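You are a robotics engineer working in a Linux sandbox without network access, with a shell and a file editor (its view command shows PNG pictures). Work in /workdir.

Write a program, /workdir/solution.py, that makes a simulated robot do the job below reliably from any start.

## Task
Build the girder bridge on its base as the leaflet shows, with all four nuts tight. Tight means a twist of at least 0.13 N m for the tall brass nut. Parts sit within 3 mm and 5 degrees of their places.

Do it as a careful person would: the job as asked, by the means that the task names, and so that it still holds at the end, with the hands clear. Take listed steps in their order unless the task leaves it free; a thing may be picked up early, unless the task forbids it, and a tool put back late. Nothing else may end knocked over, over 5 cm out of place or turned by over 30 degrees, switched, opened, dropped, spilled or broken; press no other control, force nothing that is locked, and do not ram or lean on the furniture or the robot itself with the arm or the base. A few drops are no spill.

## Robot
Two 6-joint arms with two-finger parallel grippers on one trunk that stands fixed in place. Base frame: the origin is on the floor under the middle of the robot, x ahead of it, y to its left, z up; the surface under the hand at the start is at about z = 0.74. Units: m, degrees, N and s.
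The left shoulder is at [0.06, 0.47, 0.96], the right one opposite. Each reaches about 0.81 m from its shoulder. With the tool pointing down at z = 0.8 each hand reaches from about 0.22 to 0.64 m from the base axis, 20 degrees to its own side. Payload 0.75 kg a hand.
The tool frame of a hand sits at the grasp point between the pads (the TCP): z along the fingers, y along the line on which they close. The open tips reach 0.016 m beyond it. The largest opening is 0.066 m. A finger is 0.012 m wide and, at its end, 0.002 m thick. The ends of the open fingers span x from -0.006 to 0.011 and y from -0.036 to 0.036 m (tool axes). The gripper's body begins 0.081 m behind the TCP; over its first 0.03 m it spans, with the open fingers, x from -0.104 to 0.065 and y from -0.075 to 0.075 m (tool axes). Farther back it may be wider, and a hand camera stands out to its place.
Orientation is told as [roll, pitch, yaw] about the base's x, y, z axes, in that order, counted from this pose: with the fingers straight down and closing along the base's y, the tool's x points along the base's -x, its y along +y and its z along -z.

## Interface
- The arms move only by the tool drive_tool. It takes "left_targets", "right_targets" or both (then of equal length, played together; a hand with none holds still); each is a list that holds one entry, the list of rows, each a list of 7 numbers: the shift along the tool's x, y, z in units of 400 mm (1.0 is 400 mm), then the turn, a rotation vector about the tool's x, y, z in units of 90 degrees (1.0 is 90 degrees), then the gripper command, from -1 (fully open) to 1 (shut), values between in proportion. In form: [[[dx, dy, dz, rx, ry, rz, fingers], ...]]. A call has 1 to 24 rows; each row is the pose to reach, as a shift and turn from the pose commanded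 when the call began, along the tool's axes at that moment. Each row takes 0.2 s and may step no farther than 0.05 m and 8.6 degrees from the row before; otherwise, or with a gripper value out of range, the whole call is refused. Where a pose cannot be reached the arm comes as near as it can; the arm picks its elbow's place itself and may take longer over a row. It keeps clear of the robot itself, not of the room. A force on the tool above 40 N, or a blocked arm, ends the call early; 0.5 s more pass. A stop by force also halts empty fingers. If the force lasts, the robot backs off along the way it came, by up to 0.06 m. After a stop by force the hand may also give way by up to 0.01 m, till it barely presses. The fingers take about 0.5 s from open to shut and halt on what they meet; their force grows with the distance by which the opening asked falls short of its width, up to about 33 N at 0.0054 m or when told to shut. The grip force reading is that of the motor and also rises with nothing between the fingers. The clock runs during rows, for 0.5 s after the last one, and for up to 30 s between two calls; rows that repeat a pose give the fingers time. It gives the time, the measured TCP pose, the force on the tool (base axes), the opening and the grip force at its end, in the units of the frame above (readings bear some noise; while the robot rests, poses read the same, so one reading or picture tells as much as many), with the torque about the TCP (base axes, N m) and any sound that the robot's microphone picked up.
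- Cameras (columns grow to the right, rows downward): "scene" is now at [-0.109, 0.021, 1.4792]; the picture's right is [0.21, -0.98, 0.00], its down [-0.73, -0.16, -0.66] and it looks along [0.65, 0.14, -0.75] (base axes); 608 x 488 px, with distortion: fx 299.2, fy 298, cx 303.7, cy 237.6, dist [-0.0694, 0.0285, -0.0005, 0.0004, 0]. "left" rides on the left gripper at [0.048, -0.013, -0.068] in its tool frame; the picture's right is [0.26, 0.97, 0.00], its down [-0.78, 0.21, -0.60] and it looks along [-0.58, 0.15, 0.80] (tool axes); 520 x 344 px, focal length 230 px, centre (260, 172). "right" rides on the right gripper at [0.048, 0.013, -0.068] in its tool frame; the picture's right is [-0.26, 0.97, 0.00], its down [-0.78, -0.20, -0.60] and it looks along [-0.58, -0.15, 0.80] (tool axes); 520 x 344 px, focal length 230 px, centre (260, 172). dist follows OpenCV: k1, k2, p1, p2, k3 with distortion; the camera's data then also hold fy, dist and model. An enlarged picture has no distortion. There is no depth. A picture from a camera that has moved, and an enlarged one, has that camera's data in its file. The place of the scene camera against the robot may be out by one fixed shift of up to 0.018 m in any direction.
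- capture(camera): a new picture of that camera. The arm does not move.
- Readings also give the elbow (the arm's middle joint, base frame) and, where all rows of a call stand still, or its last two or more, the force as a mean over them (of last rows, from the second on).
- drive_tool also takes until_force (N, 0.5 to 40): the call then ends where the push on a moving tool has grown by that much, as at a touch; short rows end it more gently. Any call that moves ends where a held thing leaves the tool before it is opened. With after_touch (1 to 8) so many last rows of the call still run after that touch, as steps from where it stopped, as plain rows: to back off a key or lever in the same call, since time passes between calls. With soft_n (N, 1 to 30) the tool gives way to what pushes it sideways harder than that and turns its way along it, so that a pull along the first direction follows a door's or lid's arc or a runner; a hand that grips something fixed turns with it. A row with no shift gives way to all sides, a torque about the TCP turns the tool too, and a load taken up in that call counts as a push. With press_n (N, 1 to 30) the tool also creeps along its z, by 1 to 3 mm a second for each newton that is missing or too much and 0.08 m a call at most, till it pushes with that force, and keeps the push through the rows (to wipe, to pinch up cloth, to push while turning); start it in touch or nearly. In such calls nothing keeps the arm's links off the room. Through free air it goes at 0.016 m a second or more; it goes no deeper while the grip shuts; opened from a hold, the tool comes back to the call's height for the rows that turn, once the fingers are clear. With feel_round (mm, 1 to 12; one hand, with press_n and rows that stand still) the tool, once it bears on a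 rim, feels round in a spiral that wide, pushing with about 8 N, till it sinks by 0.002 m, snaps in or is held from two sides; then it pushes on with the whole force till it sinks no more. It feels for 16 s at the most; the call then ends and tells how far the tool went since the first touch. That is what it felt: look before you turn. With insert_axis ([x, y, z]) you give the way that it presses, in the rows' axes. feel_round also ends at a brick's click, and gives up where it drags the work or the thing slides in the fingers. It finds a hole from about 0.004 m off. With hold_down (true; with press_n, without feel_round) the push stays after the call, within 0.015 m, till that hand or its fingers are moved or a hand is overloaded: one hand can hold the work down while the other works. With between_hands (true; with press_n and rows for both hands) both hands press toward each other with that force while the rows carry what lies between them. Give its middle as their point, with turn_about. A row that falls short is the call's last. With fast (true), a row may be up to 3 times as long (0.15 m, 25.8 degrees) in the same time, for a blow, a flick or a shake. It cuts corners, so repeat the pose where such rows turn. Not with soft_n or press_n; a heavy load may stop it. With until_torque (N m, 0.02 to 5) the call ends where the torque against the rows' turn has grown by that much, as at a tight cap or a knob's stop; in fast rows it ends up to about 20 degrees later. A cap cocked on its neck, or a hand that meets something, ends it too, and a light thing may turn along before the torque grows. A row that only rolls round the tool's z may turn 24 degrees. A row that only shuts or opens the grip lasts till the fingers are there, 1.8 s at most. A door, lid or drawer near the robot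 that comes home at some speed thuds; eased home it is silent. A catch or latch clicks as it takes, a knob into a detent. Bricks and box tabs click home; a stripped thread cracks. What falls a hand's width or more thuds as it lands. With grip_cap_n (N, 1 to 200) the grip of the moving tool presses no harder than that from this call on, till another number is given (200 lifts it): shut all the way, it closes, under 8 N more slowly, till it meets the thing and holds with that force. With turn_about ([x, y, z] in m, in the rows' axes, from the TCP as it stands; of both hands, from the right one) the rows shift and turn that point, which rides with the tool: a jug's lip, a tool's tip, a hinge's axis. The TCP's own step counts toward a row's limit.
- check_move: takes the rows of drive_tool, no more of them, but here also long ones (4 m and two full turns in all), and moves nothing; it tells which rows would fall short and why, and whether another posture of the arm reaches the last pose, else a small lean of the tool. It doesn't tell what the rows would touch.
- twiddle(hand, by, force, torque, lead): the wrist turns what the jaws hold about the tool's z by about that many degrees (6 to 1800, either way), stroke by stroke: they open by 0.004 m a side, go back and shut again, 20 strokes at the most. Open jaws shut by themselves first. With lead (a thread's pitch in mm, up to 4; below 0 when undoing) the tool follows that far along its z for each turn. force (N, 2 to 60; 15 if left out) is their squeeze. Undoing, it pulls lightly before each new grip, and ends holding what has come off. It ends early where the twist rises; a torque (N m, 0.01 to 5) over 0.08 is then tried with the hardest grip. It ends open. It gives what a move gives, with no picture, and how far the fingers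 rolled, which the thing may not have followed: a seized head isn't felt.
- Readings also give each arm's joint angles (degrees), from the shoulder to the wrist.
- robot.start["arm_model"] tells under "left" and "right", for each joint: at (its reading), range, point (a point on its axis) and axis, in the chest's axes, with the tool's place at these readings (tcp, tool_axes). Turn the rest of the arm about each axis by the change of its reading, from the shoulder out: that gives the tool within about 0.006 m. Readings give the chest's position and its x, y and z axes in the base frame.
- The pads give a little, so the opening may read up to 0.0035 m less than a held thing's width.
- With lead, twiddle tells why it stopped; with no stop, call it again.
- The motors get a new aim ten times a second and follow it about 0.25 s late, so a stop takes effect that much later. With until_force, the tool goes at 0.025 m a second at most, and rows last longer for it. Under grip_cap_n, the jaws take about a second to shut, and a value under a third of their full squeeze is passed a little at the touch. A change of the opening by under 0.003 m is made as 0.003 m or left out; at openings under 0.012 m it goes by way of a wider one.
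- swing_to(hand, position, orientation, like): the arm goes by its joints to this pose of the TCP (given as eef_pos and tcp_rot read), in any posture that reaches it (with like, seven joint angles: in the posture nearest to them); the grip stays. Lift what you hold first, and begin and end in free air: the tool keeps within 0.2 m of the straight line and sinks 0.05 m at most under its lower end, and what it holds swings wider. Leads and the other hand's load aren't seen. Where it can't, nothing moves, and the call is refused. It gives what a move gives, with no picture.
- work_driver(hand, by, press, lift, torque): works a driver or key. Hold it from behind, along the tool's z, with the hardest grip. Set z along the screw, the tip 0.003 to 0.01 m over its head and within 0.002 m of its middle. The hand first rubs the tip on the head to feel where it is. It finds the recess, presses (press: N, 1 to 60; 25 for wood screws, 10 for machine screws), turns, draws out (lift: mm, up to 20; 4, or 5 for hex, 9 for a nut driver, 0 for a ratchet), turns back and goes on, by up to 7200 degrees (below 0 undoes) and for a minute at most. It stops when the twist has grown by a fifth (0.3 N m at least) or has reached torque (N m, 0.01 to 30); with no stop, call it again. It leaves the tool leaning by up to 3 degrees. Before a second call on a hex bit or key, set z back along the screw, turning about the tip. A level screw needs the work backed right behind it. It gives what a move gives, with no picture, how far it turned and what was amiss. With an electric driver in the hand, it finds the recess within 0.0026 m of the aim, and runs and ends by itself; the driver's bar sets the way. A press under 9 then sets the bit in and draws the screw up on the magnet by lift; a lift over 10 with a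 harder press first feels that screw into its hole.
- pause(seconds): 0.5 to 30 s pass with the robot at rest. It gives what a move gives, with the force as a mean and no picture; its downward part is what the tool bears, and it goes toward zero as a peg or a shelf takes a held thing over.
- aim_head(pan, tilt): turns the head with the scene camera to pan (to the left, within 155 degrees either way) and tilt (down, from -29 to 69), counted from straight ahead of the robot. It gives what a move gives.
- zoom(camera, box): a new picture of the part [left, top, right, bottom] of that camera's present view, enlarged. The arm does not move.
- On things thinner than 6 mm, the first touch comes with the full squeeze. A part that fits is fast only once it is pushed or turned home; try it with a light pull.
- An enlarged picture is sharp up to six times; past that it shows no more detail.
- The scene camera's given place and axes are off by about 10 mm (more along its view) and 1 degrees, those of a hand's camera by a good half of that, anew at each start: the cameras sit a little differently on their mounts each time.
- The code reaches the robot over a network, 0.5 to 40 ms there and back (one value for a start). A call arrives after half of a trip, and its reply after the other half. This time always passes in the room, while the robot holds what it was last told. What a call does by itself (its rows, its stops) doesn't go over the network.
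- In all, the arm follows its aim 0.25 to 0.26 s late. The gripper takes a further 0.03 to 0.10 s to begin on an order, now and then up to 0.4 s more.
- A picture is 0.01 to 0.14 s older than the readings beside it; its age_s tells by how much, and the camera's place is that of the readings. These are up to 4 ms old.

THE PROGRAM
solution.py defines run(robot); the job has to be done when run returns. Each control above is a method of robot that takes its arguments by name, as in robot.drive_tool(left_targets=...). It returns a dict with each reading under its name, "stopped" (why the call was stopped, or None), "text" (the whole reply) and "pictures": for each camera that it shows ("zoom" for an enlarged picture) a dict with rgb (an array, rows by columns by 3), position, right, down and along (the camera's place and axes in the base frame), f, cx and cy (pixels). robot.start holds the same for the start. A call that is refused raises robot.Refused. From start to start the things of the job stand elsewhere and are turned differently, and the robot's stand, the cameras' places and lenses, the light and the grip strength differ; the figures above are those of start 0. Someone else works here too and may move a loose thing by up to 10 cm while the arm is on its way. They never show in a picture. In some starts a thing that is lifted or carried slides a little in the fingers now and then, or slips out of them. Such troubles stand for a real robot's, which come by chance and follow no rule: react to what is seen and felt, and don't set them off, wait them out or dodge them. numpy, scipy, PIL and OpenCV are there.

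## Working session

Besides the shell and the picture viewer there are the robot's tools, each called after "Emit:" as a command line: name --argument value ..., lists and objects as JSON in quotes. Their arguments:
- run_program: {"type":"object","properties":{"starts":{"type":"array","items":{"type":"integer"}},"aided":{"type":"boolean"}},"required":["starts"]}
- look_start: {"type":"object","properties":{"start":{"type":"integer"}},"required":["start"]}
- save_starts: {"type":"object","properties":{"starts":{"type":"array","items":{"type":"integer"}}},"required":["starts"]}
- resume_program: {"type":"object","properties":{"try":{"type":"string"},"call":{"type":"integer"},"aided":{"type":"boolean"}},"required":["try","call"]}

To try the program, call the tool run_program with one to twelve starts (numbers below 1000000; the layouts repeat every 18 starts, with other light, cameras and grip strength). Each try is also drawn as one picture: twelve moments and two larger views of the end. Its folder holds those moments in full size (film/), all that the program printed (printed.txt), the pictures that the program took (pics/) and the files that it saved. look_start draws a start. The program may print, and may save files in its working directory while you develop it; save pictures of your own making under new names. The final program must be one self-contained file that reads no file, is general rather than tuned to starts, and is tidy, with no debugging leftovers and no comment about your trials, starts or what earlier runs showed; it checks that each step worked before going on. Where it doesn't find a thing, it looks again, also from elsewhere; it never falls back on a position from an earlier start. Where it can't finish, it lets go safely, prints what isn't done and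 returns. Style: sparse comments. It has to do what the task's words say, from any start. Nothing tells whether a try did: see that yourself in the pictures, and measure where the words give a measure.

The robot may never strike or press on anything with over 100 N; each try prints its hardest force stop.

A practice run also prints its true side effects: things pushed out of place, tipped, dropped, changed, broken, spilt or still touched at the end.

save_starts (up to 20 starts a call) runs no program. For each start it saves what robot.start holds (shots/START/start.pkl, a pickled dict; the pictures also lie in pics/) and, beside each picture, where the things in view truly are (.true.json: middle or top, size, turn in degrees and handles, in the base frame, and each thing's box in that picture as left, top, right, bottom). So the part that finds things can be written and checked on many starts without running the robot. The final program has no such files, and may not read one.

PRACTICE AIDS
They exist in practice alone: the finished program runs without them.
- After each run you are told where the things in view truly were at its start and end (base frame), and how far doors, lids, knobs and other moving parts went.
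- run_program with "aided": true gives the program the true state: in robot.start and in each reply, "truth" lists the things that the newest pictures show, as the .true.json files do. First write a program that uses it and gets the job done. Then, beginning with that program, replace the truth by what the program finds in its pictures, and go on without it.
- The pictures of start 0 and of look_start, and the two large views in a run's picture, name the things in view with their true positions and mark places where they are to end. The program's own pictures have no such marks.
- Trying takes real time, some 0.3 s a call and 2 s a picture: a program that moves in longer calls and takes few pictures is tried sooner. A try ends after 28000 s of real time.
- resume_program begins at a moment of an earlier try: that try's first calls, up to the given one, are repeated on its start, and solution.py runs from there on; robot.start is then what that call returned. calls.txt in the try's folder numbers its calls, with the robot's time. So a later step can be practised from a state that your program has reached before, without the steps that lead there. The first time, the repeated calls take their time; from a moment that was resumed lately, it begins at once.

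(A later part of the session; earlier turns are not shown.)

```bash
cd /workdir && cat src/f_plan.py
```

```text
# ---------------------------------------------------------------- choosing grips and places to set things down

HOVER = 7 * MM
RELAY = 3
RIM = np.pad(BASE.shape.skin[BASE.shape.skin[:, 2] < 5 * MM][::2], ((0, 0), (0, 1)))


class Hold:
    """A way to hold a part at a pose: how wide the fingers may open there, and how far above it they must let go."""

    def __init__(self, cost, at, opening, drop):
        self.cost, self.at, self.opening, self.drop = cost, at, opening, drop


class Move:
    def __init__(self, arm, part, grip, pick, put, seat=None):
        self.arm, self.part, self.grip, self.pick, self.put, self.seat = arm, part, grip, pick, put, seat
        self.cost, self.base = pick.cost + put.cost + part.kind.effort[grip], arm.room.base.at


def entry(kind, seat):
    """How far above its seat a part's holes meet the tips that they go over."""
    tips = (TOP + 98.5) * MM if kind is TIE and abs(seat[0, 3]) < 0.05 else kind.tips
    return tips - seat[2, 3] - kind.holes[0, 2]


class Planner:
    def __init__(self, room, arms):
        self.room, self.arms, self.failed = room, arms, []

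    def reach(self, arm, kind, at, grips, rise, least_elbow):
        """The strain of holding a part at each pose, by grip and by turn of the part."""
        T = (at[..., None, :, :] @ kind.turns)[..., None, :, :, :] @ kind.grips[grips, None]
        return np.maximum(strain(arm.joints(T), least_elbow), strain(arm.joints(up(rise) @ T), least_elbow - 3)), T

    def holds(self, arm, kind, at, rise, but=(), grips=None, drops=(0,), least_elbow=30):
        """For each grip that works, the best way to hold a part at a pose."""
        grips = np.arange(len(kind.grips)) if grips is None else np.array(grips, int)
        cost, T = self.reach(arm, kind, at, grips, rise, least_elbow)
        g, turn = np.nonzero(np.isfinite(cost + kind.effort[grips, None]))
        best = {}
        for drop, spare in product(drops, (7 * MM, 4 * MM)):
            extra = drop / 0.012 + (spare < 5 * MM) * 0.5
            worth = np.array([grips[a] not in best or best[grips[a]].cost > cost[a, b] + extra for a, b in zip(g, turn)], bool)
            if not worth.any():
                continue
            a, b = g[worth], turn[worth]
            opening = np.minimum(kind.widths[grips[a]] + 2 * spare, OPEN)
            balls = place(gripper(opening), up(drop) @ T[a, b])
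            gap = self.room.gap(balls, but, 7 * MM, clutter=False)
            total = cost[a, b] + extra + np.square((7 * MM - gap) / (3.5 * MM)) + 4 * (self.room.clutter_gap(balls).min(-1) < 2 * MM)
            for k in np.flatnonzero((gap > 1.5 * MM) & (balls[..., 2].min(-1) > TABLE + MM)):
                if grips[a[k]] not in best or total[k] < best[grips[a[k]]].cost:
                    best[grips[a[k]]] = Hold(total[k], at @ kind.turns[b[k]], opening[k], drop)
        return best

    def picks(self, arm, part, but=()):
        holds = self.holds(arm, part.kind, part.at, 0.04, [part, *but], least_elbow=20)
        for move in self.failed:
            if move.part.kind is part.kind and np.linalg.norm((move.pick.at - part.at)[:3, 3]) < 0.015:
                for grip, hold in holds.items():
                    hold.cost += 1 + 2 * (move.arm is arm and part.kind.styles[grip] == part.kind.styles[move.grip])
        return holds

    def puts(self, arm, kind, seat, but=(), base=None, grips=None):
        drops = (0, 0.01, 0.02, 0.03) if kind is PIER else (0.007,) if kind is NUT else (0, 0.005)
        if grips is None:
            grips = np.flatnonzero(kind.leans == 0 if kind is NUT else kind.firm)
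        return self.holds(arm, kind, (self.room.base.at if base is None else base) @ seat, entry(kind, seat) + 0.02, but, grips, drops)

    def to_seat(self, parts, seats):
        """The best next move that brings one of the parts to, or nearer to, one of the seats."""
        kind = parts[0].kind
        picks = {(arm, part): self.picks(arm, part) for arm in self.arms for part in parts}
        puts = {(arm, n): self.puts(arm, kind, seat) for arm in self.arms for n, seat in enumerate(seats)}
        moves = [Move(arm, part, grip, picks[arm, part][grip], put, seats[n]) for (arm, n), holds in puts.items()
                 for part in parts for grip, put in holds.items() if grip in picks[arm, part]]
        best = min(moves, key=lambda move: move.cost, default=None)
        if best and best.cost < 7:
            return best
        onward = self.table(kind, [(arm, holds) for (arm, _), holds in puts.items()])
        for part in sorted(parts, key=lambda p: self.table(kind, [(arm, picks[arm, p]) for arm in self.arms]).min()):
            relay = self.aside(part, onward)
            if relay:
                return relay if best is None or relay.cost + RELAY < best.cost else best
        return best

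    def table(self, kind, found):
        """The least cost by arm and grip, from (arm, holds) pairs."""
        cost = np.full((len(self.arms), len(kind.grips)), np.inf)
        for arm, holds in found:
            for grip, hold in holds.items():
                cost[self.arms.index(arm), grip] = min(cost[self.arms.index(arm), grip], hold.cost)
        return cost

    def spots(self, part, avoid):
        """Poses on the free table, or on the bare base, where a part can stand well clear of everything."""
        kind, room = part.kind, self.room
        yaws = np.arange(0, 2 * np.pi / len(kind.turns) - 0.01, 22.5 * DEG)
        x, y, yaw = np.array(list(product(np.arange(*AREA[:, 0], 0.015), np.arange(*AREA[:, 1], 0.02), yaws))).T
        at = flat(x, y, TABLE, yaw)
        foot = kind.shape.skin[kind.shape.skin[:, 2] < 2 * MM]
        ends = apply(at, foot[[foot[:, 0].argmin(), foot[:, 0].argmax()]])
        at = at[(ends[..., :2] @ room.safe[:, :2].T + room.safe[:, 2] < 0).all((1, 2))]
        foot = np.c_[foot, np.zeros(len(foot))][::len(foot) // 16 + 1]
        balls = place(foot, at)
        at = at[(room.gap(balls, [part], clutter=False) > 0.016) & (room.floor_gap(balls).min(-1) > 0.012)]
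        if avoid:
            at = at[~avoid(place(foot, at))]
        if kind in (PIER, GIRDER):
            x, y, yaw = np.array(list(product((-0.04, -0.02, 0, 0.02, 0.04), (-0.03, -0.015, 0, 0.015, 0.03), yaws))).T
            on_base = flat(x, y, TOP * MM, yaw)
            on_base = room.base.at @ on_base[np.abs(place(foot, on_base)[..., 1]).max(1) < 0.055]
            at = np.concatenate([at, on_base[room.gap(place(foot, up(0.02) @ on_base), [part], clutter=False) > 0.016]])
        return at

    def aside(self, part, onward=None, avoid=None):
        """A move to a free spot from where the part gets on best, given the cost of its last move by arm and grip."""
        kind = part.kind
        picks = [self.picks(arm, part) for arm in self.arms]
        first = self.table(kind, zip(self.arms, picks)) + kind.effort
        last = kind.effort + (np.zeros_like(first) if onward is None else onward)
        spots = self.spots(part, avoid)
        if not (np.isfinite(first).any() and np.isfinite(last).any() and len(spots)):
            return None
        grips = set()
        for style, cost in product(np.unique(kind.styles), (*first, *last, kind.effort)):
            alike = np.flatnonzero(kind.styles == style)
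            grips.add(alike[(cost[alike] + 1e-3 * kind.effort[alike]).clip(0, 1e3).argmin()])
        grips = sorted(grips)
        first, last = first[:, grips], last[:, grips]
        there = np.array([[self.reach(arm, kind, spots, [grip], 0.04, 24)[0].min((1, 2)) for grip in grips] for arm in self.arms])
        way = 3 * np.linalg.norm(spots[:, :2, 3] - part.at[:2, 3], axis=1)
        checked, doubt = {}, np.zeros(len(spots))
        for _ in range(80):
            rest = (there + last[..., None]).min((0, 1))
            hop = (there + doubt + rest).min(2) + kind.effort[grips] + 2 * RELAY
            total = first[..., None] + there + way + doubt + np.minimum(rest, (there + hop[..., None]).min((0, 1)))
            a, g, k = np.unravel_index(total.argmin(), total.shape)
            if not np.isfinite(total[a, g, k]):
                break
            if k in checked:
                move = Move(self.arms[a], part, grips[g], picks[a][grips[g]], checked[k][a][grips[g]])
                move.cost = total[a, g, k]
                return move
            checked[k] = [self.holds(arm, kind, spots[k], 0.04, [part], grips, least_elbow=24) for arm in self.arms]
            there[..., k] = self.table(kind, zip(self.arms, checked[k]))[:, grips]
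            doubt += 0.15 + 0.3 * (np.linalg.norm(spots[:, :2, 3] - spots[k, :2, 3], axis=1) < 0.025)
            doubt[list(checked)] = 0
        return None

    def put_away(self, arm):
        """A move that sets the held part down on a free spot, however it sits in the fingers."""
        part, opening = arm.held, min(arm.width() + 0.012, OPEN)
        spots = (self.spots(part, None)[:, None] @ part.kind.turns).reshape(-1, 4, 4)
        tools = spots @ inv(arm.grip)
        cost = strain(arm.joints(tools), 24) + strain(arm.joints(up(0.04) @ tools), 24) + 10 * np.linalg.norm((tools - arm.tool())[:, :3, 3], axis=1)
        for k in np.argsort(cost)[:200]:
            if np.isfinite(cost[k]) and self.room.gap(place(gripper(opening), tools[k]), [part]) > 5 * MM:
                hold = Hold(0, spots[k], opening, 0)
                return Move(arm, part, 0, hold, hold)
        raise Trouble(f'there is no free spot for the {part.kind.name}')

    def top_strain(self, bases, spare):
        """For each pose of the base: the strain of putting on the trusses, ties and nuts, with some reach to spare."""
        cost = np.zeros(len(bases))
        for kind in (NUT, TRUSS, TIE):
            grips = np.flatnonzero(kind.leans == 0 if kind is NUT else kind.firm & (kind.effort < 2.2) & (kind.leans % 15 == 0))
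            for seat in kind.seats:
                k = np.flatnonzero(np.isfinite(cost))
                if len(k):
                    costs = [self.reach(arm, kind, flat(spare, -spare * arm.side, 0) @ bases[k] @ seat, grips, entry(kind, seat) + 0.02, 30)[0]
                             for arm in self.arms]
                    cost[k] += (np.min(costs, (0, 3)) + kind.effort[grips]).min(-1)
        return cost

    def station(self):
        """How to slide the base within reach: the deck's move, the parts in the way, and a test for the way. None if it is in reach."""
        room, base = self.room, self.room.base.at
        if self.top_strain(base[None], 4 * MM)[0] < 10:
            return None
        deck = next(part for part in room.seated() if part.kind is DECK)
        slides = np.array(list(product(np.arange(-0.18, 0.001, 0.01), np.arange(-0.2, 0.201, 0.01), (-12 * DEG, 0, 12 * DEG))))

        def slid(d):
            return flat(base[0, 3] + d[..., 0], base[1, 3] + d[..., 1], TABLE, heading(base) + d[..., 2])

        cost = self.top_strain(slid(slides), 12 * MM) + 50 * np.hypot(slides[:, 0], 1.5 * slides[:, 1]) + 8 * np.abs(slides[:, 2])
        picks = [self.picks(arm, deck) for arm in self.arms]
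        best = (np.inf, None)
        for k in np.argsort(cost)[:400]:
            if cost[k] >= best[0]:
                break
            swept = place(RIM, slid(np.outer(np.linspace(0.1, 1, 10), slides[k]))).reshape(-1, 4)
            blockers = [part for part in room.loose() if part.kind.distance(apply(inv(part.at), swept[:, :3])).min() < 0.011]
            total = cost[k] + 3 * len(blockers) + 600 * max(0.015 - room.floor_gap(swept).min(), 0)
            if total < best[0]:
                moves = []
                for arm, holds in zip(self.arms, picks):
                    for grip, pick in holds.items():
                        at = slid(slides[k]) @ inv(base) @ pick.at
                        moves.append(Move(arm, deck, grip, pick, Hold(strain(arm.joints(at @ DECK.grips[grip])), at, pick.opening, 0)))
                move = min(moves, key=lambda m: m.cost, default=None)
                if move and total + move.cost / 4 < best[0]:
                    best = total + move.cost / 4, (move, blockers, ConvexHull(swept[:, :2]).equations)
        if best[1] is None:
            raise Trouble('the base cannot be brought within reach')
        move, blockers, zone = best[1]
        return move, blockers, lambda balls: ((balls[..., :2] @ zone[:, :2].T + zone[:, 2]).max(-1) < 0.025).any(-1)

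    def shove(self, home):
        """The best push of the base toward a pose: the arm, the tool's pose on the base, and where the base goes."""
        room, base = self.room, self.room.base.at
        way, turn = (home - base)[:2, 3], np.clip(heading(inv(base) @ home), -6 * DEG, 6 * DEG)
        best = (np.inf, None)
        for side, length in product(range(4), (0.02, 0.035, 0.05, 0.07)):
            face = flat(0, 0, 0, side * np.pi / 2) @ flat(-BASE.shape.high[side % 2], 0, 10.5 * MM)
            shift = length * (base @ face)[:2, 0]
            gain = np.linalg.norm(way) - np.linalg.norm(way - shift)
            t = np.linspace(0, 1, 5)
            path = flat(*(base[:2, 3] + np.outer(t, shift)).T, TABLE, heading(base) + t * turn)
            cost = -200 * gain + 600 * max(0.01 - room.floor_gap(place(RIM, path[1:])).min(), 0)
            for arm, lean, roll in product(self.arms, (25, 35), (0, 1)) if gain > 4 * MM else ():
                R = spin(1, -lean * DEG) @ DOWN @ spin(2, roll * np.pi)
                touch = face @ pose(R, -R @ (FINGER[0, 1 + roll] * MM, 0, PAD[2]))
                total = cost + strain(arm.joints(np.array([path @ touch, up(0.04) @ path @ touch]))).max() + lean / 25
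                if total < best[0]:
                    hand = place(gripper(OPEN), base @ touch)
                    behind = hand - np.r_[0.02 * shift / length, 0, 0]
                    if room.gap(hand, [room.base], clutter=False) > 4 * MM and room.gap(behind) > 4 * MM:
                        best = total, (arm, touch, path[-1])
        if best[1] is None:
            raise Trouble('the base cannot be pushed back')
        return best[1]
```

```bash
cd /workdir && cat src/g_hands.py
```

```text
# ---------------------------------------------------------------- taking a part, and putting it where it goes

PADS = pose(p=PAD)
HAND_SIGMA = sigma(1.3, 0.25)
# where to look for a part in the fingers: its pivot (degrees) and its slide along the tool's x and z (mm)
SLIPS = [(0, 0, 0)] + [(pivot, x, z) for pivot in (0, -12, 12, -25, 25, -40, 40) for x, z in ((0, 0), (0, 5), (-4, 0), (4, 0)) if pivot == 0 or x == 0]


def holes_miss(kind, at, goal):
    """How far a part's holes are, sideways, from where the goal has them; how far above; and the part's tilt."""
    d = apply(inv(goal) @ at, kind.holes) - kind.holes
    return np.linalg.norm(d[:, :2], axis=1).max(), d[:, 2].max(), np.arccos(min(goal[:3, 2] @ at[:3, 2], 1))


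def surroundings(kind, at, margin):
    return apply(at, box(*zip(kind.shape.low - margin, kind.shape.high + margin)))


class Hands:
    def __init__(self, room, scene):
        self.room, self.scene = room, scene

    def built(self, but=None):
        """The base and its seated parts, as bodies to fit."""
        bodies = {part: (part.kind.shape, ['base', part.seat]) for part in self.room.seated() if part is not but}
        return {self.room.base: (BASE.shape, ['base']), **bodies}

    def locate(self, arm, part, search=(10, 7, 5, 3, 2, 1)):
        """Measures a loose part from the hand."""
        kind = part.kind
        pic = arm.look(surroundings(kind, part.at, (search[0] + 3) * MM))
        spread = sigma((10, 10, 1.2), (0.2, 0.2, 0.01 if kind.round else 10))
        fits = [fit([(pic, [pic.cam])], {part: (kind.shape, ['part'])}, arm.screens() + self.room.screens([part]), {'part': part.at @ flat(0, 0, 0, turn * DEG)},
                    {'part': spread}, search) for turn in ((0, -20, 20) if kind is NUT and search[0] > 5 else (0,))]
        poses, _, seen, _ = max(fits, key=lambda f: f.merit)
        log('locate', kind.name, seen[part], offset(inv(part.at) @ poses['part']))  #DEV
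        if seen[part] < 0.6:
            self.room.forget(part)
            raise Trouble(f'the {kind.name} is not where it was')
        part.at = flat(*poses['part'][:3, 3], heading(poses['part']))

    def grasp(self, move):
        """Shuts the fingers on the part; False if it stands so differently that the grip has to be chosen anew."""
        arm, part, kind = move.arm, move.part, move.part.kind
        grip, width = kind.grips[move.grip], kind.widths[move.grip]
        part.at = planned = move.pick.at
        if part.seat is not None:
            part.seat = inv(self.room.base.at) @ planned
        rise = kind.shape.high[2] + 8 * MM - apply(grip, np.array([(-0.0035, 0, 0.016), (0.0085, 0, 0.016)]))[:, 2].min()
        arm.travel(arm.joints(up(rise + 0.012) @ part.at @ grip), move.pick.opening)
        arm.bias = LAG
        for attempt in range(7):
            arm.stroke(up(rise) @ part.at @ grip)
            if part.seat is None:
                self.locate(arm, part, (10, 7, 5, 3, 2, 1) if attempt == 0 else (5, 3, 2, 1))
            elif attempt % 3 == 0:
                self.sight(arm, kind, part.at)
            change = offset(inv(planned) @ part.at)
            if np.linalg.norm(change[:2]) > 0.012 or abs(change[5]) > 8 * DEG:
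                return False
            miss = offset(inv(up(rise) @ part.at @ grip @ PADS) @ arm.tool() @ PADS)
            aside = np.linalg.norm((apply(arm.tool(), PAD) - apply(part.at @ grip, PAD))[:2])
            log(' align', aside * 1e3, miss, arm.q[2] / DEG)  #DEV
            if aside < (1.2 + 0.25 * attempt) * MM and np.linalg.norm(miss[3:]) < 2 * DEG:
                break
            arm.learn(attempt)
        else:
            raise Trouble(f'the {arm.name} hand does not settle over the {kind.name}')
        arm.sink((part.at @ grip)[2, 3], 4 * MM, 3 * MM)
        miss = offset(inv(part.at @ grip @ PADS) @ arm.tool() @ PADS)
        log(' down', miss, (arm.tool() - part.at @ grip)[:3, 3] * 1e3)  #DEV
        if arm.tool()[2, 3] - (part.at @ grip)[2, 3] > 3.5 * MM:
            raise Trouble(f'the fingers do not get down round the {kind.name}')
        found = arm.set_fingers(0)
        log(' width', found * 1e3, width * 1e3, arm.reply[arm.name + '_grasp_force'])  #DEV
        if not -4.5 * MM < found - width < 3 * MM:
            arm.set_fingers(move.pick.opening)
            raise Trouble(f'the fingers shut on {found * 1000:.0f} mm, which is no {kind.name}')
        slide = inv(grip @ PADS) @ inv(part.at) @ arm.tool() @ PADS
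        arm.grip = inv(grip @ PADS @ pose(spin(1, offset(slide)[4]), slide[:3, 3] * (1, 0, 1)) @ inv(PADS))
        return True

    def lift(self, arm, part):
        arm.held, part.seat = part, None
        arm.shift(0.025, 4 * MM)
        self.inspect(arm)

    def views(self, arm, kind, at, more=None):
        """A part from the head and from the hand, whose pose may be off by a little ('hand')."""
        arm.trim()
        points = surroundings(kind, at, 10 * MM)
        pictures = [self.scene.look(points if more is None else np.vstack([points, more])), arm.look(points)] + ([] if more is None else [arm.look()])
        return [(pic, [arm.tool(), 'hand', arm.mount] if n else [self.scene.cam]) for n, pic in enumerate(pictures)]

    def sight(self, arm, kind, at):
        """Measures where the base stands, and the hand against it; gives the views and the doubt about the hand."""
        room, bodies = self.room, self.built()
        views = self.views(arm, kind, at, surroundings(BASE, room.base.at, 5 * MM))
        best = (-1, None, None)
        for search in ((4, 3, 2, 1, 0.6), (10, 7, 5, 3, 2, 1, 0.6), (25, 18, 12, 8, 6, 4, 3, 2, 1, 0.6)):
            poses, spread, seen, _ = fit(views, bodies, arm.screens() + room.screens(bodies), {'base': room.base.at, 'hand': np.eye(4)},
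                                      {'base': sigma((search[0], search[0], 0.01), (0.01, 0.01, search[0] / 3)), 'hand': HAND_SIGMA}, search)
            if seen[None] > best[0] + 0.05:
                best = seen[None], poses, spread['hand']
            if best[0] > 0.65:
                break
        share, poses, doubt = best
        log(' base', search[0], share, offset(inv(room.base.at) @ poses['base']), 'hand', offset(poses['hand']))  #DEV
        if share < 0.45:
            raise Trouble('the base is not where it was')
        room.set_base(poses['base'])
        arm.trim(poses['hand'])
        return [views[0], (views[1][0], [arm.tool(), 'hand', arm.mount])], doubt + np.diag(sigma(0.2, 0.05) ** 2)

    def inspect(self, arm, with_base=False):
        """Measures how the part sits in the fingers."""
        part, kind = arm.held, arm.held.kind
        if arm.width() < 1.5 * MM:
            raise Trouble(f'the {kind.name} has slipped out')
        part.at = arm.tool() @ arm.grip
        views, doubt = self.sight(arm, kind, part.at) if with_base else (self.views(arm, kind, part.at), HAND_SIGMA)
        bodies = {part: (kind.shape, [arm.tool(), 'hand', PADS, 'slip', inv(PADS) @ arm.grip])}
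        screens = arm.screens() + self.room.screens([part])
        fits = []
        for pivot, x, z in SLIPS:
            fits.append(fit(views, bodies, screens, {'slip': pose(spin(1, pivot * DEG), (x * MM, 0, z * MM)), 'hand': np.eye(4)},
                            {'slip': sigma((3, 0.6, 3), (1.5, 8, 2)), 'hand': doubt}, (5, 3, 2, 1, 0.6) if fits else (3, 2, 1.5, 1, 0.6)))
            if fits[0].share[part] > 0.8 and np.linalg.norm(offset(fits[0].poses['slip']) / sigma(3, 5)) < 1:
                break
        best = max(fits, key=lambda f: f.merit * (1.1 if f is fits[0] else 1))
        poses, share = best.poses, best.share[part]
        log(' inspect', len(fits) - 1, share, best.merit, offset(poses['slip']), 'hand', offset(poses['hand']), arm.width() * 1e3)  #DEV
        if share < 0.5:
            raise Trouble(f'the {kind.name} is not to be seen in the fingers')
        arm.move_stand(poses['hand'])
        arm.grip = PADS @ poses['slip'] @ inv(PADS) @ arm.grip
        if kind.round:  # a turn about its own axis cannot be seen
            arm.grip = arm.grip @ flat(0, 0, 0, np.arctan2(-arm.grip[1, 0], arm.grip[1, 1]))
        part.at = arm.tool() @ arm.grip

    def release(self, arm, opening, rise):
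        arm.set_fingers(opening)
        arm.held = None
        arm.shift(rise, 6 * MM)

    def set_down(self, move):
        arm, part, goal = move.arm, move.part, move.put.at
        arm.travel(arm.joints(up(0.022) @ goal @ inv(arm.grip)))
        arm.bias = LAG
        for attempt in range(4):
            arm.stroke(up(0.01) @ goal @ inv(arm.grip))
            self.inspect(arm)
            aside, _, tilt = holes_miss(part.kind, part.at, goal)
            if aside < 4 * MM and tilt < 1.5 * DEG:
                break
            arm.learn(attempt)
        lowest = apply(part.at, part.kind.shape.skin)[:, 2].min()
        left = arm.sink(arm.tool()[2, 3] - (lowest - goal[2, 3]) - 0.5 * MM, 3 * MM)
        at = arm.tool() @ arm.grip
        log(' set down', left * 1e3, offset(inv(goal) @ at))  #DEV
        part.at = flat(*at[:2, 3], goal[2, 3], heading(at))
        self.release(arm, move.put.opening, 0.03)
        self.locate(arm, part)

    def line_up(self, arm, seat, height):
        """Hovers with the held part's holes exactly over their pins; gives the holes' height."""
        kind, base = arm.held.kind, self.room.base
        for attempt in range(12):
            arm.stroke(up(height) @ base.at @ seat @ inv(arm.grip))
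            for looked in (False, True):
                if looked:
                    self.inspect(arm, True)
                aside, above, tilt = holes_miss(kind, arm.tool() @ arm.grip, base.at @ seat)
                good = aside < (0.9 + 0.1 * attempt) * MM and tilt < (0.9 + 0.1 * attempt) * DEG and abs(above - height) < 4 * MM
                log(' over', looked, aside * 1e3, (above - height) * 1e3, tilt / DEG, (apply(inv(base.at @ seat) @ arm.tool() @ arm.grip, kind.holes) - kind.holes)[:, :2].ravel() * 1e3, np.round(arm.bias / DEG, 1).tolist(), arm.q[2] / DEG)  #DEV
                if not good and attempt % 4 < 3:
                    break
            if good:
                return above
            arm.learn(attempt)
        raise Trouble(f'the {arm.name} hand does not settle over the pins')

    def approach(self, move):
        """Brings the held part over its seat; gives the seat, turned as the part is, and how far above it the pins' tips are."""
        arm, base = move.arm, self.room.base
        seat, depth = inv(move.base) @ move.put.at, entry(move.part.kind, move.seat)
        arm.travel(arm.joints(up(depth + HOVER + 0.012) @ base.at @ seat @ inv(arm.grip)))
        arm.drive([arm.aim])
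        self.inspect(arm, True)
        arm.bias = LAG
        return seat, depth

    def seat(self, move):
        """Threads the held part on its pins, lowers it and lets go."""
        arm, part, kind = move.arm, move.part, move.part.kind
        seat, depth = self.approach(move)
        for _ in range(5):
            above = self.line_up(arm, seat, depth + HOVER)
            goals = sorted({max(depth - 0.011, move.put.drop), move.put.drop}, reverse=True)
            for goal in goals:
                height = arm.tool()[2, 3] - above + goal
                for radius in (3.5 * MM, 2.5 * MM):
                    left = arm.sink(height, 7 * MM, 2 * MM if above > depth else 4 * MM)
                    log(' sink', left * 1e3, (arm.tool()[2, 3] - arm.target[2, 3]) * 1e3, arm.reply[arm.name + '_ft_force'])  #DEV
                    if left < 3 * MM:
                        break
                    arm.stir(radius, (len(kind.holes) - 1) * DEG)
                self.inspect(arm, True)
                aside, above, tilt = holes_miss(kind, part.at, self.room.base.at @ seat)
                log(' in', aside * 1e3, (above - depth) * 1e3, above * 1e3, tilt / DEG)  #DEV
                if aside > 4 * MM or above > depth - 5 * MM or tilt > 5 * DEG:
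                    break
            else:
                part.seat = move.seat
                self.release(arm, move.put.opening, 0.03)
                return self.check(arm, part)
            arm.shift(arm.tool()[2, 3] - arm.target[2, 3] + depth + HOVER + 0.005 - above, 4 * MM)
        raise Trouble(f'the {kind.name} does not go over its pins')

    def measure(self, arm, part, seat, spread):
        """How a part stands against a seat."""
        room = self.room
        part.seat, part.at = None, room.base.at @ seat
        views, doubt = self.sight(arm, part.kind, part.at)
        fits = [fit(views, {part: (part.kind.shape, [part.at, 'part'])}, arm.screens() + room.screens([part]),
                    {'part': flat(0, 0, 0, turn * DEG), 'hand': np.eye(4)}, {'part': spread, 'hand': doubt}, (6, 4, 3, 2, 1, 0.6))
                for turn in ((0, -20, 20) if part.kind is NUT else (0,))]
        poses, _, seen, _ = max(fits, key=lambda f: f.merit)
        log(' check', seen[part], offset(poses['part']))  #DEV
        part.at = room.base.at @ seat @ poses['part']
        if seen[part] < 0.55:
            raise Trouble(f'the {part.kind.name} is not to be seen in its place')
        return poses['part']

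    def check(self, arm, part):
        """Makes sure that a part sits in its seat; if not, it counts as loose."""
        seat, kind = part.seat, part.kind
        aside, above, tilt = holes_miss(kind, self.measure(arm, part, seat, sigma((1.5, 1.5, 5), (3, 3, 0.01 if kind.round else 2))), np.eye(4))
        if aside > 2.5 * MM or abs(above) > 3.2 * MM or tilt > 3.5 * DEG:
            raise Trouble(f'the {kind.name} does not sit right')
        part.seat, part.at = seat, self.room.base.at @ seat

    def drag(self, move):
        """Slides the base to a new place by its deck; False if it did not take hold."""
        arm, deck = move.arm, move.part
        if not self.grasp(move):
            return False
        origin = arm.tool()
        self.slide(arm, origin, move.put.at @ inv(move.pick.at) @ origin)
        self.release(arm, move.pick.opening, 0.03)
        self.check(arm, deck)
        return True

    def slide(self, arm, origin, goal):
        """Takes the base along with the tool, which has hold of it at `origin`."""
        arm.haul(goal)
        at = arm.tool() @ inv(origin) @ self.room.base.at
        self.room.set_base(flat(*at[:2, 3], TABLE, heading(at)))

    def push(self, arm, touch, goal):
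        """Pushes the base to a new place with the open fingertips; `touch` is the tool's pose on the base."""
        base = self.room.base
        back = flat(*-0.012 * touch[:2, 2] / np.linalg.norm(touch[:2, 2]), 0) @ touch
        arm.travel(arm.joints(up(0.025) @ base.at @ back), OPEN)
        arm.drive([arm.aim])
        self.sight(arm, BASE, base.at)
        arm.bias = LAG
        for attempt in range(5):
            arm.stroke(up(0.006) @ base.at @ back)
            if np.linalg.norm((arm.tool() - arm.target)[:3, 3]) < 2.5 * MM:
                break
            arm.learn(attempt)
        arm.sink((base.at @ back)[2, 3], 3 * MM)
        self.slide(arm, base.at @ touch, goal @ touch)
        arm.glide(up(0.01) @ base.at @ back)
        arm.shift(0.02, 5 * MM)
        self.sight(arm, BASE, base.at)

    def wound_back(self, arm, at, grip):
        """The one of a nut's six like poses from which the wrist has the longest stroke."""
        q = arm.joints(at @ NUT.turns @ grip)
        return at @ NUT.turns[np.where(np.abs(q[:, 5]) < 154 * DEG, arm.room_to_roll(q), 0).argmax()]

    def start_nut(self, move):
        """Sets the held nut on its rod and gives it its first turn."""
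        arm, nut = move.arm, move.part
        move.put.at = self.wound_back(arm, move.put.at, inv(arm.grip))
        seat, depth = self.approach(move)
        for _ in range(5):
            above = self.line_up(arm, seat, depth + HOVER)
            arm.sink(arm.tool()[2, 3] - above + depth - 6 * MM, 3 * MM)
            self.inspect(arm, True)
            aside, above, tilt = holes_miss(NUT, nut.at, self.room.base.at @ seat)
            log(' in', aside * 1e3, (above - depth) * 1e3, above * 1e3, tilt / DEG)  #DEV
            if aside < 2.2 * MM and above < depth - 1.2 * MM and tilt < 4 * DEG:
                nut.seat = seat @ up(above)
                return self.twist(arm, nut)
            arm.shift(arm.tool()[2, 3] - arm.target[2, 3] + depth + HOVER + 0.005 - above, 4 * MM)
        raise Trouble('the nut does not sit on its rod')

    def turn_nut(self, arm, nut):
        hold = Hold(0, self.wound_back(arm, nut.at, NUT.grips[TURNING]), 0.021, 0)
        if self.grasp(Move(arm, nut, TURNING, hold, hold)):
            self.twist(arm, nut)

    def twist(self, arm, nut):
        """One stroke of the wrist. The nut is tight where the torque has risen well over the wrist's friction, or prises the fingers apart."""
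        before, width, rises, tight = arm.q[5], arm.width(), [0.0], False
        while not tight and arm.room_to_roll(arm.aim) > 2 * DEG:
            torque = arm.roll(min((18 if max(rises[-2:]) < 0.065 else 5) * DEG, arm.room_to_roll(arm.aim)))
            if nut.seat[2, 3] > NUT.seats[0][2, 3] + 3 * MM or not arm.idle_torques:
                arm.idle_torques.append(torque)
            rises.append(torque - np.median(arm.idle_torques))
            tight = np.mean(rises[-2:]) > (0.22 if arm.width() < width + 0.5 * MM else 0.16)
            if abs(arm.width() - width) > 1.1 * MM:
                break
        turned, height = abs(arm.q[5] - before), nut.seat[2, 3] - NUT.seats[0][2, 3]
        log(' twist', height * 1e3, turned / DEG, tight, np.median(arm.idle_torques), (arm.width() - width) * 1e3, np.round(np.array(rises[-9:]) * 100).astype(int))  #DEV
        seat = nut.seat @ flat(0, 0, -min(turned / (2 * np.pi) * THREAD, max(height, 0)), -turned)
        arm.relax()
        self.release(arm, 0.019, 0.02)
        d = self.measure(arm, nut, seat, sigma((1, 1, 1.5), (2, 2, 15)))
        aside, _, tilt = holes_miss(NUT, d, np.eye(4))
        if aside > 2.5 * MM or tilt > 6 * DEG:
            raise Trouble('the nut has not taken the thread')
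        nut.seat = seat @ flat(0, 0, d[2, 3], heading(d))
        nut.at = self.room.base.at @ nut.seat
        nut.tight = tight and nut.seat[2, 3] < NUT.seats[0][2, 3] + 2.5 * MM

    def let_go(self, arm):
        """Frees fingers that are shut on nothing, or on something that stays where it is."""
        if arm.opening == 0:
            arm.relax()
            self.release(arm, arm.width() + 8 * MM, 0.02)
```

```bash
cd /workdir && cat src/h_job.py; cat dev.py
```

```text
# ---------------------------------------------------------------- the job

class Job:
    def __init__(self, robot):
        self.robot, self.room = robot, Room()
        self.arms = [Arm(robot, self.room, name) for name in ('left', 'right')]
        self.scene = Scene(robot)
        self.planner, self.hands = Planner(self.room, self.arms), Hands(self.room, self.scene)
        self.home, self.drags, self.pushes = None, 0, 0

    def missing(self, kind):
        return len(kind.seats) - sum(part.kind is kind for part in self.room.parts)

    def open_seats(self, kind):
        taken = [part.seat for part in self.room.seated() if part.kind is kind]
        return [seat for seat in kind.seats if not any(np.allclose(other[:2, 3], seat[:2, 3], atol=5 * MM) for other in taken)]

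    def slack_nuts(self):
        return [part for part in self.room.seated() if part.kind is NUT and not part.tight]

    def astray(self):
        """How far the base is from where it stood before it was drawn near."""
        return 0 if self.home is None else np.linalg.norm((self.home - self.room.base.at)[:2, 3])

    def undone(self):
        """What is still to do, in words."""
        left = [f'{len(self.open_seats(kind))} {kind.name}(s) not in place' for kind in KIT if self.open_seats(kind)]
        left += [f'{len(self.slack_nuts())} nut(s) not tight'] * bool(self.slack_nuts())
        return left + ['the base not back in its place'] * bool(self.astray() > 0.04)

    def use(self, arm):
        for other in self.arms:
            if other is not arm:
                other.park()
        return arm

    def survey(self):
        """Finds the base, the loose parts and the clutter afresh; parts that are hidden now keep their places."""
        room = self.room
        for arm in self.arms:
            arm.park()
        pic = self.scene.panorama()
        cam = room.find_base(pic, pic.told if self.scene.cam is None else self.scene.cam)
        before, room.parts = room.loose(), room.seated()
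        for kind in (TRUSS, DECK, GIRDER, TIE, PIER, NUT):
            room.find_parts(pic, cam, kind, self.missing(kind))
        for part in before:
            if self.missing(part.kind) > 0 and all(np.linalg.norm((part.at - other.at)[:3, 3]) > 0.015 for other in room.parts):
                room.parts.append(part)
        if self.scene.cam is None:
            cam = self.scene.cam = room.refine(pic, cam)
        room.map_clutter(pic, cam)
        log('survey', room.base.at[:2, 3] * 1e3, heading(room.base.at) / DEG, 'missing', [self.missing(k) for k in KIT])  #DEV

    def spot_parts(self, arm, pic):
        for kind in KIT:
            self.room.find_parts(pic, pic.cam, kind, self.missing(kind), [(hand_shape(arm.width()), arm.tool(pic.q))])

    def calibrate(self, arm):
        self.use(arm).set_fingers(OPEN)
        for pic in arm.calibrate():
            self.spot_parts(arm, pic)
        log('calibrated', np.round(arm.error[:6] / DEG, 1).tolist(), arm.error[6:12], arm.error[12:], 'missing', [self.missing(k) for k in KIT])  #DEV

    def search(self, kind):
        """Looks over the table from the hands, round the base first, till a part of this kind turns up."""
        around = [(0.1, -0.1), (0.1, 0.1), (0, -0.22), (0, 0.22), (-0.13, -0.1), (-0.13, 0.1), (0.15, 0.35), (-0.12, 0.35), (-0.12, -0.33)]
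        for x, y in around:
            spot = self.room.base.at[:3, 3] + (x, y, 0)
            offers = [(strain(q), arm, q) for arm in self.arms for q in arm.viewpoints([spot], (0.24, 0.32), (10, 30, 50))]
            if offers:
                _, arm, q = min(offers, key=lambda offer: offer[0])
                self.use(arm).travel(q, OPEN)
                arm.drive([arm.aim])
                self.spot_parts(arm, arm.look())
                if self.room.loose(kind):
                    return
        raise Trouble(f'no {kind.name} is to be found')

    def carry(self, move):
        log(describe(move))  #DEV
        self.use(move.arm)
        self.planner.failed.append(move)
        gripped = self.hands.grasp(move)
        self.planner.failed.pop()
        if gripped:
            self.hands.lift(move.arm, move.part)
            if move.seat is None:
                self.hands.set_down(move)
            elif move.part.kind is NUT:
                self.hands.start_nut(move)
            else:
                self.hands.seat(move)

    def fetch(self, kind):
        """Brings a part to its seat, or a step nearer."""
        if not self.room.loose(kind):
            return self.search(kind)
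        move = self.planner.to_seat(self.room.loose(kind), self.open_seats(kind))
        if move is None:
            raise Trouble(f'there is no way to bring a {kind.name} to its seat')
        self.carry(move)

    def draw_near(self):
        """Takes the next step in bringing the base within reach; False once it is."""
        plan = self.planner.station() if self.drags < 3 else None
        if plan is None:
            return False
        move, blockers, zone = plan
        log('station', describe(move), [part.kind.name for part in blockers])  #DEV
        if blockers:
            moves = [self.planner.aside(part, avoid=zone) for part in blockers]
            if not any(moves):
                raise Trouble(f'a {blockers[0].kind.name} is in the way of the base')
            self.carry(min(filter(None, moves), key=lambda m: m.cost))
        else:
            self.home = self.room.base.at if self.home is None else self.home
            self.use(move.arm)
            self.drags += self.hands.drag(move)
        return True

    def run_down(self, nut):
        arm = min(self.arms, key=lambda a: self.planner.reach(a, NUT, nut.at, [TURNING], 0.02, 24)[0].min())
        self.hands.turn_nut(self.use(arm), nut)

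    def push_back(self):
        if not self.pushes:
            self.survey()
        self.pushes += 1
        arm, touch, goal = self.planner.shove(self.home)
        log('PUSH', arm.name, self.room.base.at[:2, 3] * 1e3, goal[:2, 3] * 1e3, self.home[:2, 3] * 1e3, heading(inv(self.room.base.at) @ self.home) / DEG)  #DEV
        self.hands.push(self.use(arm), touch, goal)

    def step(self):
        """Does the next thing; False when nothing is left."""
        kind = next((kind for kind in KIT if self.open_seats(kind)), None)
        uncalibrated = [arm for arm in self.arms if not arm.calibrated]
        if uncalibrated:
            self.calibrate(uncalibrated[0])
        elif self.slack_nuts():
            self.run_down(self.slack_nuts()[0])
        elif kind:
            if not (len(self.open_seats(TRUSS)) == 2 and kind is TRUSS and self.draw_near()):
                self.fetch(kind)
        elif self.astray() > 0.025 and self.pushes < 8:
            self.push_back()
        else:
            return False
        return True

    def empty_hands(self):
        for arm in self.arms:
            if arm.held and arm.width() < 1.5 * MM:
                self.room.forget(arm.held)
                arm.held = None
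            if arm.held:
                self.hands.set_down(self.planner.put_away(arm))
            else:
                self.hands.let_go(arm)

    def build(self):
        """Works step by step; after a setback it empties its hands and looks at everything afresh."""
        setbacks, unsure, seated = 0, True, 0
        for _ in range(250):
            try:
                if unsure:
                    self.empty_hands()
                    self.survey()
                    unsure = False
                elif not self.step():
                    break
            except (Trouble, self.robot.Refused) as trouble:
                print(f'Setback: {trouble}.')
                log('TROUBLE', trouble, traceback.format_exc().split('  File')[-2].split('\n')[0][-30:])  #DEV
                setbacks, unsure = setbacks + 1, True
            if len(self.room.seated()) > seated:
                setbacks, seated = 0, len(self.room.seated())
            save(self)  #DEV
            if setbacks > 7:
                break

    def finish(self):
        try:
            self.empty_hands()
        except (Trouble, self.robot.Refused) as trouble:
            print(f'Setback: {trouble}.')
        for arm in self.arms:
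            try:
                arm.park()
            except (Trouble, self.robot.Refused) as trouble:
                print(f'Setback: {trouble}.')
        left = self.undone()
        print('Not done: ' + '; '.join(left) + '.' if left else 'The bridge is built and its four nuts are tight.')


def run(robot):
    job = Job(robot)
    job.build()
    job.finish()
"""Dev harness: logging, overlays, checkpoints."""
import os,sys,pickle,time,json,builtins,traceback
import numpy as np,cv2
import bridge
from bridge import *
np.set_printoptions(precision=1,suppress=True,linewidth=200)
S=dict(calls=0,clock=0,pics=0,n=0,t0=time.process_time())
def fmt(a):
    if isinstance(a,np.ndarray) and a.shape==(6,): return str(a*np.r_[[1e3]*3,[1/DEG]*3]) if np.abs(a[:3]).max()<0.1 else str(a)
    if isinstance(a,(float,np.floating)): return f'{a:.2f}'
    if isinstance(a,tuple): return '('+' '.join(f'{v:.4f}' for v in a)+')'
    return str(a)
def log(*a):
    with open('log.txt','a') as f: print(f"[{S['calls']} {S['clock']:.0f}s o{S['n']}]",*map(fmt,a),file=f)
def describe(m):
    k=m.part.kind; g=k.grips[m.grip]
    return f"MOVE {k.name} {m.arm.name[0]} lean {k.leans[m.grip]:.0f} pad {apply(g,PAD)*1e3} c {m.cost:.1f}={m.pick.cost:.1f}+{m.put.cost:.1f} drop {m.put.drop*1e3:.0f} {m.pick.at[:2,3]*1e3}->{m.put.at[:3,3]*1e3} {'SEAT' if m.seat is not None else ''}"
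bridge.log=log; bridge.describe=describe
class Proxy:
    def __init__(s,r): s.r=r; s.start=r.start; s.Refused=r.Refused
    def __getattr__(s,n):
        f=getattr(s.r,n)
        def g(**k):
            r=f(**k); S['calls']+=1; S['clock']=r.get('clock',S['clock']); S['last']=r
            if n in('zoom','capture'):
                for k,p in r['pictures'].items():
                    os.makedirs('p',exist_ok=True); p['src']=os.path.abspath(f"p/{S['calls']}.png"); cv2.imwrite(p['src'],np.asarray(p['rgb'])[...,::-1],[16,1])
            extra=[l for l in r['text'].split('\n') if l and not l.startswith(('clock','left_','right_','chest','head pan','left joints','right joints'))]
            if n not in('zoom','capture') and (r.get('stopped') or extra): log('!!',n,r.get('stopped'),extra)
            return r
        return g
def overlay(views,bodies,screens,poses):
    ims=[]
    for pic,mount in views:
        cam=chain(poses,mount); im=np.clip(pic.rgb,0,255).astype(np.uint8)[...,::-1].copy()
        pl={n:chain(poses,l) for n,(s,l) in bodies.items()}
        bl=[(s,chain(poses,l),m) for s,l,m in screens]+[(bodies[n][0],T,-1e-4) for n,T in pl.items()]
        for n,(s,l) in bodies.items():
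            i,uv,nn,o=visible(pic,cam,s,pl[n],bl,spacing=5)
            for (u,v),oo in zip(uv,o): cv2.circle(im,(int(u*16),int(v*16)),12,(255,0,255) if oo else (255,255,0),-1,cv2.LINE_AA,4)
        ims.append(im)
    h=max(i.shape[0] for i in ims); return np.hstack([np.pad(i,((0,h-i.shape[0]),(0,0),(0,0))) for i in ims])
_fit=bridge.fit
def fit(views,bodies,screens,poses,free,search):
    r=_fit(views,bodies,screens,poses,free,search)
    if views[0][0].size[0]<700 and 'camera' not in free and S.get('draw',1):
        os.makedirs('o',exist_ok=True); S['n']+=1; cv2.imwrite(f"o/{S['n']}.jpg",overlay(views,bodies,screens,r[0]),[1,80])
        with open(f"o/{S['n']}.pkl",'wb') as f: F(f).dump((views,bodies,screens,poses,free,search))
    return r
bridge.fit=fit
_init=Picture.__init__
def init(s,data,grey=None): _init(s,data,grey); s.src=data.get('src'); s.data={k:v for k,v in data.items() if k!='rgb'}
Picture.__init__=init
class F(pickle.Pickler):
    def persistent_id(s,o):
        if isinstance(o,Picture): return ('pic',o.src,o.grey,o.data,{k:getattr(o,k) for k in ('cam','tool','q') if hasattr(o,k)})
        if isinstance(o,Kind): return ('kind',o.name)
        if isinstance(o,Shape):
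            for k in KINDS.values():
                if k.shape is o: return ('shape',k.name)
def loadfit(f):
    from PIL import Image
    class U(pickle.Unpickler):
        def persistent_load(s,p):
            if p[0]=='pic':
                pic=Picture(dict(p[3],rgb=np.array(Image.open(p[1]).convert('RGB'))),p[2]); pic.__dict__.update(p[4]); return pic
            return KINDS[p[1]] if p[0]=='kind' else KINDS[p[1]].shape
    return U(open(f,'rb')).load()
KINDS={k.name:k for k in KIT+(BASE,)}
class P(pickle.Pickler):
    def persistent_id(s,o): return 'robot' if isinstance(o,Proxy) else o.name if isinstance(o,Kind) else None
def save(job,tag=''):
    os.makedirs('ck',exist_ok=True); import gzip
    with gzip.open(f"ck/{S['calls']}.pkl",'wb',1) as f: P(f).dump(job)
    if not os.path.exists('ck/start.pkl'): pickle.dump(job.robot.start,open('ck/start.pkl','wb'))
    log('CHECKPOINT',tag,'cpu',time.process_time()-S['t0'])
def load(robot,run,call):
    import gzip
    class U(pickle.Unpickler):
        def persistent_load(s,p): return robot if p=='robot' else KINDS[p]
    robot.start=pickle.load(open(f'/workdir/runs/{run}/ck/start.pkl','rb')); S['calls']=call
    return U(gzip.open(f'/workdir/runs/{run}/ck/{call}.pkl')).load()
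def wake(job):
    r=job.robot.pause(seconds=0.5)
    for a in job.arms:
        p=a.parked; a.note(r); a.adrift=True; a.aim=a.q; a.parked=p and abs(r[a.name+'_eef_pos'][1])>0.4
bridge.save=save; bridge.traceback=traceback
```

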